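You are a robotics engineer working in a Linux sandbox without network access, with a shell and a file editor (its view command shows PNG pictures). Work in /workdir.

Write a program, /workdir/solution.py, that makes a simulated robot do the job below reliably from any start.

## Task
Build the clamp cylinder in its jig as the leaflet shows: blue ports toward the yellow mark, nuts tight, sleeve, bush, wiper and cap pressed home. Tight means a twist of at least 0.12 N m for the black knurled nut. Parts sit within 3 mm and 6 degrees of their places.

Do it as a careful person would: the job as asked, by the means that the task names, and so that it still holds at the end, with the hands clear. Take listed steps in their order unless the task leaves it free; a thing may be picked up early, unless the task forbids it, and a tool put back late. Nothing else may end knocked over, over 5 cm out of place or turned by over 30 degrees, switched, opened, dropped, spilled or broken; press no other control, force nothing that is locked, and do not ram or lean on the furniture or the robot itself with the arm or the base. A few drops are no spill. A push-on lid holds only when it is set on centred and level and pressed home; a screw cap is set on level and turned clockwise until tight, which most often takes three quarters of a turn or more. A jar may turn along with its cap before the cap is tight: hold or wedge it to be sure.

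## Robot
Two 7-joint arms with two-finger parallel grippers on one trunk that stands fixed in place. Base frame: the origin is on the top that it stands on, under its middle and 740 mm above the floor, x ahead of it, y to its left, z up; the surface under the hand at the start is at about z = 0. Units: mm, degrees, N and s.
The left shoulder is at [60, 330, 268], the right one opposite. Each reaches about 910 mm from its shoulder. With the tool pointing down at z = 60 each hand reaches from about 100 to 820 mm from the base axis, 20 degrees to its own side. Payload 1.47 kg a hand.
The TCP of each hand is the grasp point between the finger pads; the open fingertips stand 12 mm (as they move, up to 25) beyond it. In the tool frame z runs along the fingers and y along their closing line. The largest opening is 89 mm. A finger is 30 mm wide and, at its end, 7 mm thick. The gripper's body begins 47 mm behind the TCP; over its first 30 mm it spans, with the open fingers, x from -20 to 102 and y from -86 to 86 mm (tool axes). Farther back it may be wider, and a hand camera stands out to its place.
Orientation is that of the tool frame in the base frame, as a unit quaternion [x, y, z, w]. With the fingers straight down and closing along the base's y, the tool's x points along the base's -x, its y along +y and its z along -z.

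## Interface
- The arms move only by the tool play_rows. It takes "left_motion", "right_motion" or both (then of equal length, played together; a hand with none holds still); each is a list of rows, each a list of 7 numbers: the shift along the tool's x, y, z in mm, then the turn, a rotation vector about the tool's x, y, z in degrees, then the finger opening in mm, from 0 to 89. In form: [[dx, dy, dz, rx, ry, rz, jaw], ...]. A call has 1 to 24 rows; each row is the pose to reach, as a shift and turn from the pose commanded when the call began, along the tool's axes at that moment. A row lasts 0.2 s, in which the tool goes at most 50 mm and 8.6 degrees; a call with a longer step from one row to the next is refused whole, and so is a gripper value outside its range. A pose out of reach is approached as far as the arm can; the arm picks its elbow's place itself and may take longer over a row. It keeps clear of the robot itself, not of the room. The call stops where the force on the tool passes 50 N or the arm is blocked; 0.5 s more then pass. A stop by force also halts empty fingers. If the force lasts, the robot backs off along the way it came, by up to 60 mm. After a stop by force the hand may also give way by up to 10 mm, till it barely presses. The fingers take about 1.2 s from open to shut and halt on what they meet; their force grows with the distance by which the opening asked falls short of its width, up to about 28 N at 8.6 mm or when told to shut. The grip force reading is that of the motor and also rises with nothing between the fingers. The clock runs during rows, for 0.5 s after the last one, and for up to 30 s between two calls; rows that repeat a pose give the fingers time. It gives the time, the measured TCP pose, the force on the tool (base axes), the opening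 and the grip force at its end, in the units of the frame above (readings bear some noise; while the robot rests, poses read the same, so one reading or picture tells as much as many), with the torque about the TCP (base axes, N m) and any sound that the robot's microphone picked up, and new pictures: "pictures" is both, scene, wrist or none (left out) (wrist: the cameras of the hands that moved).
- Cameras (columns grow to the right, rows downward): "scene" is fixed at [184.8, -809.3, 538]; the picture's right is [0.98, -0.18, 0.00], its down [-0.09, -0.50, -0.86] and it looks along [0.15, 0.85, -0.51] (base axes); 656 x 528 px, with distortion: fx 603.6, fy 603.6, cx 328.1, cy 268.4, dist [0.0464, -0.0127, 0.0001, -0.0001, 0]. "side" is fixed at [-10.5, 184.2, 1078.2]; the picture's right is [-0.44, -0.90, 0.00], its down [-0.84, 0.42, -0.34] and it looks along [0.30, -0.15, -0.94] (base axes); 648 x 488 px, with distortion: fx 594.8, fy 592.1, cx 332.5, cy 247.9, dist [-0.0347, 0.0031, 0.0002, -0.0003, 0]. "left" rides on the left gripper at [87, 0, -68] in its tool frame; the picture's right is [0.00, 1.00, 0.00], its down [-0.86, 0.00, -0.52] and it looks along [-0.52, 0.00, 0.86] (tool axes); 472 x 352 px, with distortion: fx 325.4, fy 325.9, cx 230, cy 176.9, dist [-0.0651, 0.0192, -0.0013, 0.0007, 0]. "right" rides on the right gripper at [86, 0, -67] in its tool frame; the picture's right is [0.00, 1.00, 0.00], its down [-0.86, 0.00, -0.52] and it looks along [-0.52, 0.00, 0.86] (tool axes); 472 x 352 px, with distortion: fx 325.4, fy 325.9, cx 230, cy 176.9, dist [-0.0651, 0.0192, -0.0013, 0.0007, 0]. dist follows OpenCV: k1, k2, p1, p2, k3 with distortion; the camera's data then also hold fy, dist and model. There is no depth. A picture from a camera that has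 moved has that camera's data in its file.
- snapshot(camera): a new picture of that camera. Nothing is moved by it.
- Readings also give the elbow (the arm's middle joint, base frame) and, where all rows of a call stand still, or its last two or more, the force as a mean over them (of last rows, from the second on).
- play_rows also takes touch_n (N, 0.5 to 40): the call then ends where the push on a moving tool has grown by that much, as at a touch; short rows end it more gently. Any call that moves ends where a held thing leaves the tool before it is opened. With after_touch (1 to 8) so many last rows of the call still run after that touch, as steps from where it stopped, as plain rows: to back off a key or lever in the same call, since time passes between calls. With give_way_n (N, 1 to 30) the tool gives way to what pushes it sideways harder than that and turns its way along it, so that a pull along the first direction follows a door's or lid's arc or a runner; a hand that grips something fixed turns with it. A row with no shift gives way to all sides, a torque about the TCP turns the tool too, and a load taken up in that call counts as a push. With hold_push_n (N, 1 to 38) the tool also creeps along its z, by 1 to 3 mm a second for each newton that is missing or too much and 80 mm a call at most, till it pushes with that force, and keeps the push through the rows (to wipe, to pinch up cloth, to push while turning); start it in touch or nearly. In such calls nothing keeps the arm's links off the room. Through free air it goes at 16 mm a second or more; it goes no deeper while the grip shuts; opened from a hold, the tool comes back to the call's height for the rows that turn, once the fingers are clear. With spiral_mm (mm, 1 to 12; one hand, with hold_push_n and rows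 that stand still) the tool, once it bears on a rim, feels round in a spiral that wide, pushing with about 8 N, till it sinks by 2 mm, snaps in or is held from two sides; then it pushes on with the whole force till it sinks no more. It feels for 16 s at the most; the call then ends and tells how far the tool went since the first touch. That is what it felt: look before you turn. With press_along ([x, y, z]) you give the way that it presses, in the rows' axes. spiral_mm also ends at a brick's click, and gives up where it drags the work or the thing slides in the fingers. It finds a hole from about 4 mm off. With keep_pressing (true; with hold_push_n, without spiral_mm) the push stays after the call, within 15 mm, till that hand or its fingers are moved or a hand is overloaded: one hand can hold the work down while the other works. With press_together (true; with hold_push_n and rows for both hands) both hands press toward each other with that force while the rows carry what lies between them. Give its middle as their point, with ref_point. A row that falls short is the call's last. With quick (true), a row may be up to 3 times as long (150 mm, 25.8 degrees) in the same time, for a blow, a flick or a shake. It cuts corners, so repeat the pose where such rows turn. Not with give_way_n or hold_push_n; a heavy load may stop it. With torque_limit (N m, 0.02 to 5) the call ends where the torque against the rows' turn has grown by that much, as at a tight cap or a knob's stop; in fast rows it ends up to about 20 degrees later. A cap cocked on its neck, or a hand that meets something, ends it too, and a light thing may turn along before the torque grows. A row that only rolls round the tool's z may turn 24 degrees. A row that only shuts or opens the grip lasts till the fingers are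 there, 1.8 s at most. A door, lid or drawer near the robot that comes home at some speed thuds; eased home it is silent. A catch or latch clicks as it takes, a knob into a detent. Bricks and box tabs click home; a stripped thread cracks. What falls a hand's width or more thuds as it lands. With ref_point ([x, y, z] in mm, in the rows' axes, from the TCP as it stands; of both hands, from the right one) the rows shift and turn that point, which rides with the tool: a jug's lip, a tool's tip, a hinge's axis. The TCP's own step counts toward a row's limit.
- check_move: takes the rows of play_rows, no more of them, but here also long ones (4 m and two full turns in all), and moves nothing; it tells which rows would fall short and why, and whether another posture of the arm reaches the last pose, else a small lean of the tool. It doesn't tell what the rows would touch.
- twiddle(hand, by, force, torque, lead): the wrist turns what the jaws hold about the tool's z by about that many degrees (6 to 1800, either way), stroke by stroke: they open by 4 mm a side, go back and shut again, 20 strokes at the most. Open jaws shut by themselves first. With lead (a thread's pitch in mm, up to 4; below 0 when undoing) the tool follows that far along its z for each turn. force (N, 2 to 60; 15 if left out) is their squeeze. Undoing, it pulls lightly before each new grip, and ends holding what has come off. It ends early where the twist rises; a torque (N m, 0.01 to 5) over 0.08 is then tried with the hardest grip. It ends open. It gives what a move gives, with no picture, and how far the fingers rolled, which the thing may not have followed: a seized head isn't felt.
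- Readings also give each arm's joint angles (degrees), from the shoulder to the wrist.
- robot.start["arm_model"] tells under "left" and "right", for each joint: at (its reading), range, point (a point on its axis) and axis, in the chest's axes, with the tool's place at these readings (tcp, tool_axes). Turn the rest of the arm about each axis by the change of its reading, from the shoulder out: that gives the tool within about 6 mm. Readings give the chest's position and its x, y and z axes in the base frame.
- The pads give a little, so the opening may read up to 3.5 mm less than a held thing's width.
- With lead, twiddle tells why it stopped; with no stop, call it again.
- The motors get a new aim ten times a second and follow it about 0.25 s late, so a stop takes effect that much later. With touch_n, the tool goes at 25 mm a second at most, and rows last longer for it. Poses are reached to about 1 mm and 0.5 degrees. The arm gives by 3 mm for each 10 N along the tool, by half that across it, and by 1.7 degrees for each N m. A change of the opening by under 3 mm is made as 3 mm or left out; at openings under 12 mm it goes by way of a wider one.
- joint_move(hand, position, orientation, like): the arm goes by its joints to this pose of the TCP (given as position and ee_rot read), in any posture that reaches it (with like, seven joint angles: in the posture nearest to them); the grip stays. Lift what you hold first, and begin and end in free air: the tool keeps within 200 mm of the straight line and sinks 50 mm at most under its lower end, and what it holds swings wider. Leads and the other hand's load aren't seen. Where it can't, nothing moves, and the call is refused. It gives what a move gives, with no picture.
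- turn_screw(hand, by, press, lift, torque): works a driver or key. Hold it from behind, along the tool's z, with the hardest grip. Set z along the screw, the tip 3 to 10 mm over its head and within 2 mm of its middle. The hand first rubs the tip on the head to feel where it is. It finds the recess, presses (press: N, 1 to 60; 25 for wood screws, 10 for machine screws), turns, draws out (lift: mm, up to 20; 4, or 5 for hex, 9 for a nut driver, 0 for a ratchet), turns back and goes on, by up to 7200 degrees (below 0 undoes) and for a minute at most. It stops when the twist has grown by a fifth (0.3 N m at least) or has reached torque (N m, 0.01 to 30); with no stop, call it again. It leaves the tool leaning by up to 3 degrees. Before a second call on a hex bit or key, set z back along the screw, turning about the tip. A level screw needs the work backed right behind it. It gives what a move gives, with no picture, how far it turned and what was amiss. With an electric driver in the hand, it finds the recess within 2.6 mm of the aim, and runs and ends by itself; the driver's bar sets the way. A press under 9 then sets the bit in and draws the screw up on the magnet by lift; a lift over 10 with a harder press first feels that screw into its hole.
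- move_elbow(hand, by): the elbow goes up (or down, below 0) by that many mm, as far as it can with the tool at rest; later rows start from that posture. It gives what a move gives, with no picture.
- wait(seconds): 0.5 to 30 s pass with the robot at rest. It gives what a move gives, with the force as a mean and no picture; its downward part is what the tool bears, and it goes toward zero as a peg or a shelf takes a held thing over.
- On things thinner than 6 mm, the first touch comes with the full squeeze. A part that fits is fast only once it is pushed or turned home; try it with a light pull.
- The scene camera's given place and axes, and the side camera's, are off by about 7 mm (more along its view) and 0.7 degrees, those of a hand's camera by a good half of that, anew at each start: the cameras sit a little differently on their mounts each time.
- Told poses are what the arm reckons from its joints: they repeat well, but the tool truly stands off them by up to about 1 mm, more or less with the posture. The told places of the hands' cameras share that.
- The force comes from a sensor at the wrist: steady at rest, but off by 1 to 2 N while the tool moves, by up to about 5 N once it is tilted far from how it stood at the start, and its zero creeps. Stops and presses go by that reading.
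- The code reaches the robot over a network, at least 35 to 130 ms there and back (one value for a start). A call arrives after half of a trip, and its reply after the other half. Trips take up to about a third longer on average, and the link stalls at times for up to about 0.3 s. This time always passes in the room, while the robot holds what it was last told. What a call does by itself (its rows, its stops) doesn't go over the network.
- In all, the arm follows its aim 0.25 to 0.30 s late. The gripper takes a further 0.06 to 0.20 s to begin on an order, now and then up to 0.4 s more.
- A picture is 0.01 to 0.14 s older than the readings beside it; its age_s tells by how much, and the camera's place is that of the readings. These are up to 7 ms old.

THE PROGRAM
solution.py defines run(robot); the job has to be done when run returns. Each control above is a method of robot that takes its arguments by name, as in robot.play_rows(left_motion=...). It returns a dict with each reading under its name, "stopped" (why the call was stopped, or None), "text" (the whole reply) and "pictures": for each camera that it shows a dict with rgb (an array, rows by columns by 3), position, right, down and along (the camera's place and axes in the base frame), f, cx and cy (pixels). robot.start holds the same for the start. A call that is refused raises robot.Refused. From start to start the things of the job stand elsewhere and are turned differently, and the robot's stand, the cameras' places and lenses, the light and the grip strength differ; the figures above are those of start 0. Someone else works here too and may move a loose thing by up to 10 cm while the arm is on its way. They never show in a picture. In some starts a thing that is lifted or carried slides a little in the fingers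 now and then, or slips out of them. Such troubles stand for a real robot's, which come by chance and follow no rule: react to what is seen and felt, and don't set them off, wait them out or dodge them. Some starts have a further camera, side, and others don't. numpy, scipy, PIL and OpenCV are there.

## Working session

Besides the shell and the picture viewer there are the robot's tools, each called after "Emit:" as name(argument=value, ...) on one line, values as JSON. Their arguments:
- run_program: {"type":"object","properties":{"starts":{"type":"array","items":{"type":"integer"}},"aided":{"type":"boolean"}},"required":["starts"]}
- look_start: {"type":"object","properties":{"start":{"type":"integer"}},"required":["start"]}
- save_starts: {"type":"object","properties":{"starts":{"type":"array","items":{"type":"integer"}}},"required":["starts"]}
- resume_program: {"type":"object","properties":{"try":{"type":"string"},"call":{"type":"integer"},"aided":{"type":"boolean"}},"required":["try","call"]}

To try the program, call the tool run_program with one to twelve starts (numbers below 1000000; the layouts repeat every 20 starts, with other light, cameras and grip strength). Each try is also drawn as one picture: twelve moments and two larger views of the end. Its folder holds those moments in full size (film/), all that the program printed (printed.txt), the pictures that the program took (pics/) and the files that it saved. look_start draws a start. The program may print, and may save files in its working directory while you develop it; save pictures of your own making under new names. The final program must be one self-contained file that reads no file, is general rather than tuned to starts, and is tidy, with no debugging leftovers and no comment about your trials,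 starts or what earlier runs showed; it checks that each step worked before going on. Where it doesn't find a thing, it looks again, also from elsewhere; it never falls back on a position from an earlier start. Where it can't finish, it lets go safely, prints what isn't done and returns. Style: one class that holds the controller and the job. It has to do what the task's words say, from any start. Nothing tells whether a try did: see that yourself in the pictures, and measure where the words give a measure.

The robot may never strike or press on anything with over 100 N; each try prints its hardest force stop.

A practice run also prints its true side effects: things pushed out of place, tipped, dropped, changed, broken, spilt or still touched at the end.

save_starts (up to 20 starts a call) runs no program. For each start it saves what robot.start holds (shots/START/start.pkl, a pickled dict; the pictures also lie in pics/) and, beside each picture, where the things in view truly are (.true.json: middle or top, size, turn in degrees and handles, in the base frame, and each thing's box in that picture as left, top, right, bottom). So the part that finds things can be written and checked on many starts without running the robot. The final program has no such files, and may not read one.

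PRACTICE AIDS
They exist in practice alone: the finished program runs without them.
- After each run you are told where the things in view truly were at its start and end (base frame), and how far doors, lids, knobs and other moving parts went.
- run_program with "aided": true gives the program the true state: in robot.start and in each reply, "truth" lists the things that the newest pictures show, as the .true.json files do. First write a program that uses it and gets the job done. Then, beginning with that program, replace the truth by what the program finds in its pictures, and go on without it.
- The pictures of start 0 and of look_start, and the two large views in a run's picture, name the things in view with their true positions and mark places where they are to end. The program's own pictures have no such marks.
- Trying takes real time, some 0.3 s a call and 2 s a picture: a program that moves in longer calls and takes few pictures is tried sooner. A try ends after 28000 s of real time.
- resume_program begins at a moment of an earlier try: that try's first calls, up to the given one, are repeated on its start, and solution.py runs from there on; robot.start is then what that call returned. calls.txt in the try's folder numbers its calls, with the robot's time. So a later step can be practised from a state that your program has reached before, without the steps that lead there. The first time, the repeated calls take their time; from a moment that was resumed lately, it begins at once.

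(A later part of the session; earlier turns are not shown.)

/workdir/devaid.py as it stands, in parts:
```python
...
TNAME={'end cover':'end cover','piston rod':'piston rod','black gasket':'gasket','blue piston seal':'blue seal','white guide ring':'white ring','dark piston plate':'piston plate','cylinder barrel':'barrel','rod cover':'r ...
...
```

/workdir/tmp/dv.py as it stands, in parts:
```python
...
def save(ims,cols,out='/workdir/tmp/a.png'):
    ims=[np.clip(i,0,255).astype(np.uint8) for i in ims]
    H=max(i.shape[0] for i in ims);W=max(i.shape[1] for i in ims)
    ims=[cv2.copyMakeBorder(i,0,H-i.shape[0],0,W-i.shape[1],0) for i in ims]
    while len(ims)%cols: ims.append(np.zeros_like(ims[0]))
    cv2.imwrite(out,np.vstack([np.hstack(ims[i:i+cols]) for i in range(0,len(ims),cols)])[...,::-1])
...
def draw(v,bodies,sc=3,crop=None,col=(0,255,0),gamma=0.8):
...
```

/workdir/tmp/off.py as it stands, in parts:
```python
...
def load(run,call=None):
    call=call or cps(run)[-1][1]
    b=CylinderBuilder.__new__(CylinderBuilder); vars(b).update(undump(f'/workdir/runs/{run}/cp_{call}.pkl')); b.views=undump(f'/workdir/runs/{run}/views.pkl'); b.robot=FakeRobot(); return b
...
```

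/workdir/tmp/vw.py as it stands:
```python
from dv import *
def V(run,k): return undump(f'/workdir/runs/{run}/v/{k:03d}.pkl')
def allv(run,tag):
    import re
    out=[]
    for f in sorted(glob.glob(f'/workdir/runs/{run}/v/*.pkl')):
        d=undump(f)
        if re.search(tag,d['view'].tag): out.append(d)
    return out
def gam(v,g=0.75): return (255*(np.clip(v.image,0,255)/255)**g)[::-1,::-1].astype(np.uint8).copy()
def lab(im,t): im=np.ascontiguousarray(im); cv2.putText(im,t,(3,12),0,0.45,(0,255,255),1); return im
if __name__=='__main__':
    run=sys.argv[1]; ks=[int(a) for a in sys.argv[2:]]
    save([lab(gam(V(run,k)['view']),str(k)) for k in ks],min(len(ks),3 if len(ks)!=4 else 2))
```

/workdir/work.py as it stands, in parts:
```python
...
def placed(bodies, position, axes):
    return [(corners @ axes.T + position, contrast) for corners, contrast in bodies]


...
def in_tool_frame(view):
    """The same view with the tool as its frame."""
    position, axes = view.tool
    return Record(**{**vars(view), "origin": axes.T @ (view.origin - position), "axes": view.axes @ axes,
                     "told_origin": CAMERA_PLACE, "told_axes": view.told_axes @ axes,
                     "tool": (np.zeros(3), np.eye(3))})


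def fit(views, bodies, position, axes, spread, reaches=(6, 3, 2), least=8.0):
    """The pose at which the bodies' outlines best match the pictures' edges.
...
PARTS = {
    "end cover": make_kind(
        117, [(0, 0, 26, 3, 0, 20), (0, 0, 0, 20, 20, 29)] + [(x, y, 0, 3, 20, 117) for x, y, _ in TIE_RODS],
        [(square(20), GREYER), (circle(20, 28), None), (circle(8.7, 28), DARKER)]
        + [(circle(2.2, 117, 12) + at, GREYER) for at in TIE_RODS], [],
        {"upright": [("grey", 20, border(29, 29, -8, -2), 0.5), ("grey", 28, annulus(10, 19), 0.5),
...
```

```bash
cd /workdir/tmp && python3 - <<'EOF'
import pickle,numpy as np
rows=pickle.load(open('jm.pkl','rb'))
np.set_printoptions(precision=0,suppress=True,linewidth=200)
E=np.array([r[6] for r in rows]); ok=np.array([r[0] for r in rows]); P=np.array([r[7] for r in rows])
dev=np.array([np.abs(r[5]-r[4]).max() for r in rows]); good=ok&(dev<15)
expl=(E[:,0]<70)|(E[:,1]<160)|(E[:,5]<120)|(E[:,6]<195)
print('explained',(expl&~good).sum(),'lost',(expl&good).sum(),'unexplained',(~expl&~good).sum())
for r,x in zip(rows,~expl&~good):
    if x: print(r[2][0],'ok' if r[0] else '',r[8],r[4],'d',np.abs(r[4]-r[3]).max().round(),np.array(r[6])[[0,1,4,5,6]],'path',r[7][[0,1,4,5,6]])
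m=(E[:,0]>70)&(E[:,1]>160)
print('near other:')
for r,x,g in zip(rows,m&((E[:,6]<200)|(E[:,5]<125)),good):
    if x and (g or (r[6][5]>100 and r[6][6]>150)): print(int(g),round(r[6][5]),round(r[6][6]),end=' | ')
A=np.array([r[4] for r in rows]); print(); print('J6>140', [(int(a[5]),int(g)) for a,g in zip(A,good) if a[5]>150][:60])
EOF
```

```text
explained 140 lost 39 unexplained 13
l  [ 207. -209.  168.] [ 77.  20.  -2. 101.   1.  59. 107.] d 39.0 [468. 504.  98. 129. 195.] path [313. 433.  98. 129. 195.]
l ok [ 316. -198.  243.] [ 64.  32.   0. 137.   0. -79.  -0.] d 159.0 [437. 340. 105. 206. 328.] path [349. 340. 105. 198. 303.]
r ok [344. 185. 295.] [ 35.  24.  26. 139.  -6. -71. 172.] d 151.0 [437. 341. 105. 237. 356.] path [293. 341. 105. 237. 349.]
l  [123.  84. 214.] [103. -14.   3. 140. -30.  94. 147.] d 37.0 [188. 313. 101. 267. 251.] path [188. 313.  98. 206. 209.]
r  [131. 178. 174.] [ 78.   6.  -0. 122.  17.  44. 116.] d 36.0 [416. 421.  98. 123. 196.] path [322. 421.  97. 123. 196.]
l  [274.  16. 330.] [-69. -92.  38. 110.  68. 139.  72.] d 146.0 [320. 435.  73. 329. 301.] path [277. 412.  73. 153. 259.]
l ok [448. 170. 268.] [ 103.  -91. -108.  173.  -30.  -60.  -83.] d 140.0 [257. 168.  99. 543. 599.] path [257. 168.  97. 529. 549.]
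l  [437. -16. 211.] [-61. -92. 103. 155.  14. -72.  86.] d 238.0 [358. 261.  99. 387. 363.] path [293. 261.  98. 283. 323.]
l  [110. -59. 193.] [107.  -2.   1. 134. -49.  75. 133.] d 51.0 [300. 369.  99. 174. 229.] path [293. 369.  98. 161. 172.]
l  [ 198. -202.  190.] [ 78.  17.  -2. 102.   1.  61. 125.] d 37.0 [469. 503.  99. 125. 195.] path [321. 432.  99. 125. 195.]
l  [438.  -4. 283.] [-60. -89.  87. 157.  -4. -73. -90.] d 190.0 [351. 255.  99. 396. 351.] path [351. 255.  97. 157. 274.]
r  [302. 117. 246.] [ 60.  25.   3. 153.   2. -88.  -1.] d 168.0 [358. 262. 104. 254. 381.] path [350. 262. 104. 227. 334.]
r  [173. 250. 209.] [ 70.  15.   2. 108.  36.  47.  98.] d 34.0 [487. 478.  99. 120. 219.] path [322. 434.  97. 120. 217.]
near other:
1 119 226 | 0 129 195 | 1 117 230 | 0 106 198 | 1 126 178 | 1 117 219 | 1 89 199 | 0 116 255 | 0 257 168 | 1 132 177 | 0 254 158 | 0 102 193 | 1 99 205 | 0 106 164 | 1 135 192 | 0 179 158 | 0 101 210 | 1 105 116 | 0 110 191 | 0 237 166 | 0 106 172 | 1 106 202 | 1 83 226 | 1 75 199 | 1 122 231 | 0 123 196 | 1 132 180 | 1 134 196 | 1 263 184 | 1 192 172 | 1 144 193 | 1 125 237 | 1 122 202 | 0 125 195 | 1 124 256 | 1 98 175 | 1 121 220 | 0 118 217 | 1 96 149 | 0 107 178 | 1 147 193 | 1 115 237 | 0 115 190 | 1 201 182 | 0 115 216 | 1 220 185 | 0 200 154 | 1 82 182 | 0 113 154 | 0 100 173 | 1 183 184 | 1 101 200 | 0 120 219 | 
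J6>140 [(153, 1), (162, 1), (153, 1)]
```

```bash
cd /workdir; cd tmp && python3 - <<'EOF'
from vw import *
ims=[]
for run,k in (('040_start15',25),('040_start15',26),('040_start10',25),('040_start10',23),('040_start10',31),('040_start10',35),('040_start10',39),('040_start10',52),('040_start10',68)):
    ims.append(lab(gam(V(run,k)['view']),str(k)))
save(ims,3)
EOF
```

```text
(no output)
```

View /workdir/tmp/a.png

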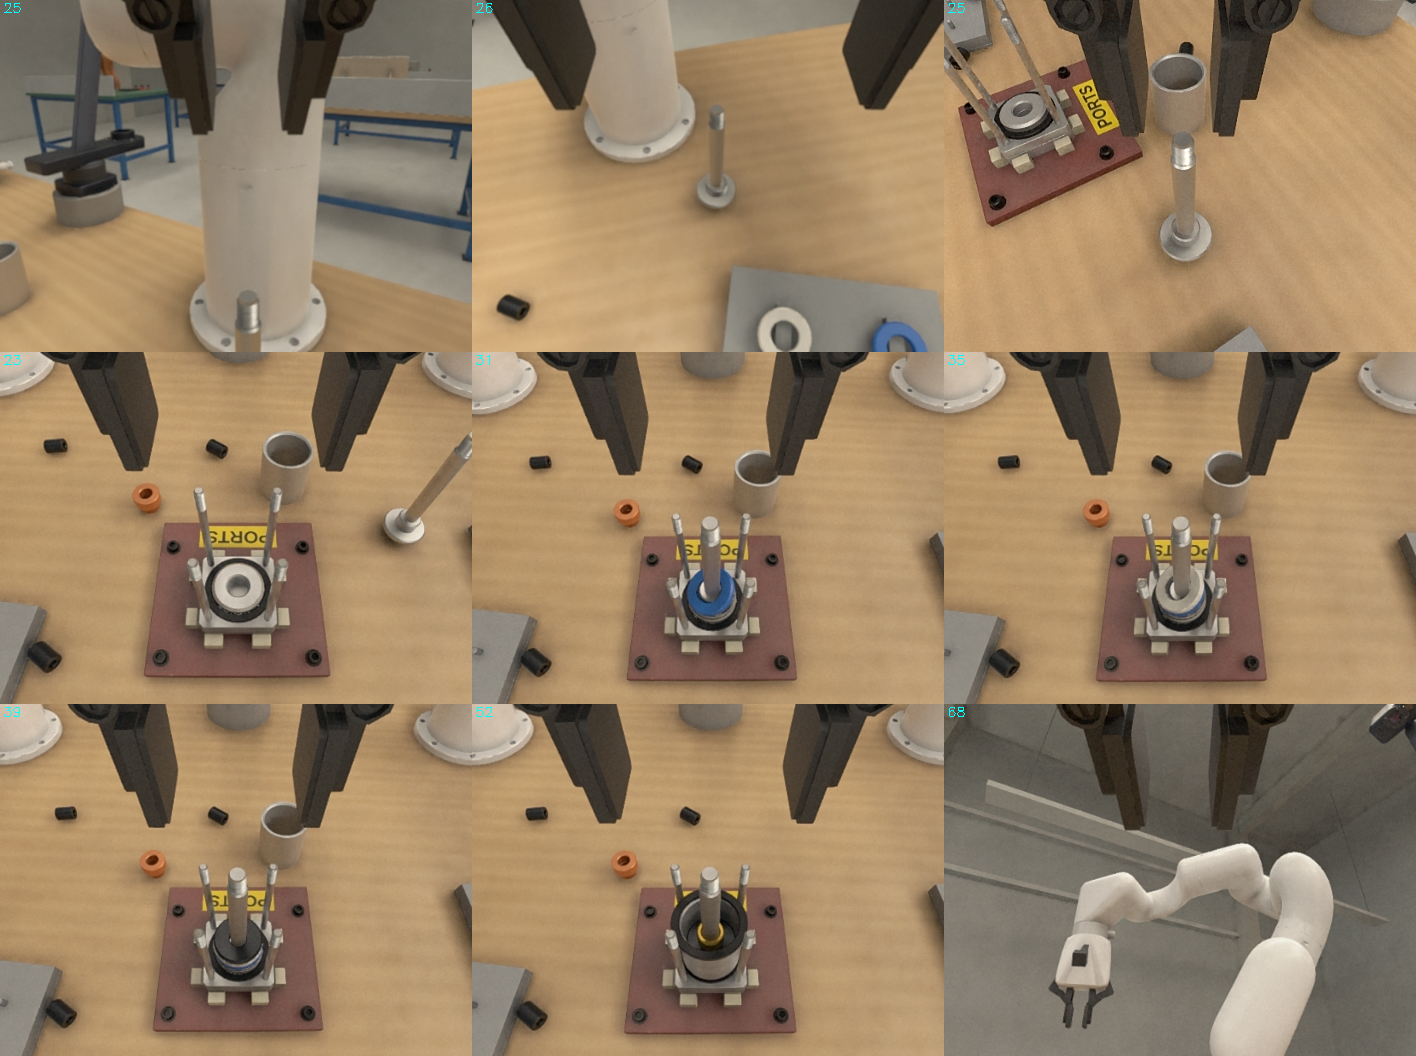

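```bash
cd /workdir/tmp && cat > t15.py <<'EOF'
from vw import *
def held_bodies(held):
    kind=PARTS[held.name]
    bodies=kind.tipped or kind.upright
    if held.name=='gasket':
        sq=held.axes.T@np.diag([1.17,(held.width+2)/52,1])@held.axes
        bodies=[(c@sq.T,k) for c,k in bodies]
    return bodies
ims=[]
for run in sys.argv[1:]:
  for d in allv(run,'insert$'):
    v,h=d['view'],d['held']
    if h is None: continue
    tv=in_tool_frame(v); B=held_bodies(h)
    f=fit([tv],B,h.position,h.axes,(2,0.5,2,0.5,3,0.5),(8,4,2))
    T=[t for t in v.truth if TNAME.get(t['name'])==h.name]
    tp=min([v.tool[1].T@(np.array(t['centre'])-v.tool[0]) for t in T]+[np.full(3,99.)],key=lambda p:np.linalg.norm(p-h.position))
    print(run[-2:],v.k,f'{h.name:12s} m{f.match:.2f} n{f.seen:3d} fit-nom',(f.position-h.position).round(1),'true-nom',(tp-h.position).round(1),'pitch',Rotation.from_matrix(f.axes@h.axes.T).as_rotvec(degrees=True)[1].round(1))
    if run==sys.argv[1]: ims.append(draw(tv,placed(B,f.position,f.axes),2,20)[:330,:330])
save(ims[:12],4)
EOF
python3 t15.py 040_start10 040_start17
```

```text
10 18 end cover    m0.63 n321 fit-nom [ 0.5  0.3 -0.1] true-nom [-0.1  0.5 -0.4] pitch 0.2
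10 22 gasket       m0.52 n 88 fit-nom [-1.   0.1  2. ] true-nom [-0.7 -0.2  1.3] pitch 3.2
10 26 piston rod   m0.58 n158 fit-nom [ 0.1 -0.3  0.9] true-nom [-1.   0.1  0.1] pitch -1.0
10 30 blue seal    m0.59 n 73 fit-nom [-2.7 -0.2  1.9] true-nom [-1.4  0.7  0.9] pitch 0.0
10 34 white ring   m0.63 n 81 fit-nom [ 1.5  0.  -0.5] true-nom [-1.4 -0.2  0.7] pitch -5.1
10 38 piston plate m0.93 n 80 fit-nom [-0.7 -0.1 -0.4] true-nom [ 0.4 -0.1 -0.5] pitch 1.9
10 42 sleeve       m0.88 n 37 fit-nom [-1.8 -0.   0.8] true-nom [-0.8  0.1  0.4] pitch 1.8
10 47 barrel       m0.62 n215 fit-nom [-1.3 -0.5  1.2] true-nom [0.1 0.4 0.4] pitch -0.1
10 51 gasket       m0.53 n 89 fit-nom [-0.5 -0.   1.8] true-nom [-0.9 -0.2  1.2] pitch 2.7
10 55 rod cover    m0.83 n268 fit-nom [ 0.6 -0.1 -0.4] true-nom [-1. -0.  1.] pitch -0.1
10 59 nut          m0.86 n 30 fit-nom [ 1.2 -0.2 -1.6] true-nom [-0.9 -0.3  1.1] pitch -1.4
10 64 nut          m0.86 n 30 fit-nom [ 1.7 -0.  -0.9] true-nom [-0.   0.7  1. ] pitch -1.2
10 67 nut          m0.85 n 28 fit-nom [ 1.   0.  -0.6] true-nom [0.5 0.1 1.1] pitch -0.9
10 72 nut          m0.80 n 30 fit-nom [ 1.1  0.1 -1.1] true-nom [37.  21.6 37.8] pitch -1.1
10 75 nut          m0.75 n 27 fit-nom [ 1.   0.1 -1.1] true-nom [-38.1 -21.7  37.8] pitch -1.1
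17 17 end cover    m0.61 n306 fit-nom [ 0.8  0.1 -0.7] true-nom [ 0.9  0.3 -0.1] pitch 1.0
17 21 gasket       m0.48 n 84 fit-nom [0.3 0.2 1.7] true-nom [ 0.4 -0.2  0.4] pitch 2.2
17 25 piston rod   m0.64 n149 fit-nom [-2.5 -0.2  3.6] true-nom [-1.4 -0.3  0.8] pitch 0.2
17 29 blue seal    m0.45 n 69 fit-nom [-1.4 -0.   1.2] true-nom [-0.3 -0.5  0.7] pitch 0.6
17 33 white ring   m0.48 n 80 fit-nom [ 1.5 -0.1  0.1] true-nom [-1.2 -0.1 -0.4] pitch -5.3
17 37 piston plate m0.90 n 78 fit-nom [-0.6  0.  -0.1] true-nom [ 0.8 -0.1 -0.5] pitch 2.6
17 41 sleeve       m0.88 n 37 fit-nom [-2.5 -0.   2.1] true-nom [-0.8 -0.1  0.2] pitch 2.0
17 46 barrel       m0.50 n210 fit-nom [0.8 0.  0.3] true-nom [0.1 0.7 0.3] pitch 1.3
17 50 gasket       m0.84 n 85 fit-nom [-4.1 -0.2  4.1] true-nom [-0.8 -0.3  1.9] pitch 7.0
17 55 rod cover    m0.02 n256 fit-nom [1. 0. 1.] true-nom [99.4 99.  76.6] pitch -0.8
17 59 nut          m0.78 n 31 fit-nom [ 1.4  0.1 -1.2] true-nom [93.4 99.  80.1] pitch -0.8
17 62 nut          m0.84 n 26 fit-nom [ 0.3 -0.2 -0.6] true-nom [93.  99.  77.8] pitch -0.4
17 67 nut          m0.83 n 30 fit-nom [ 0.9 -0.2 -1. ] true-nom [-0.7 -0.2  0.3] pitch -1.1
17 72 nut          m0.83 n 30 fit-nom [ 0.2  0.  -0.8] true-nom [-0.2  0.2  0.7] pitch -0.7
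17 75 nut          m0.81 n 26 fit-nom [-0.1 -0.1  0.2] true-nom [-1.1  0.2  1.5] pitch 0.2
```

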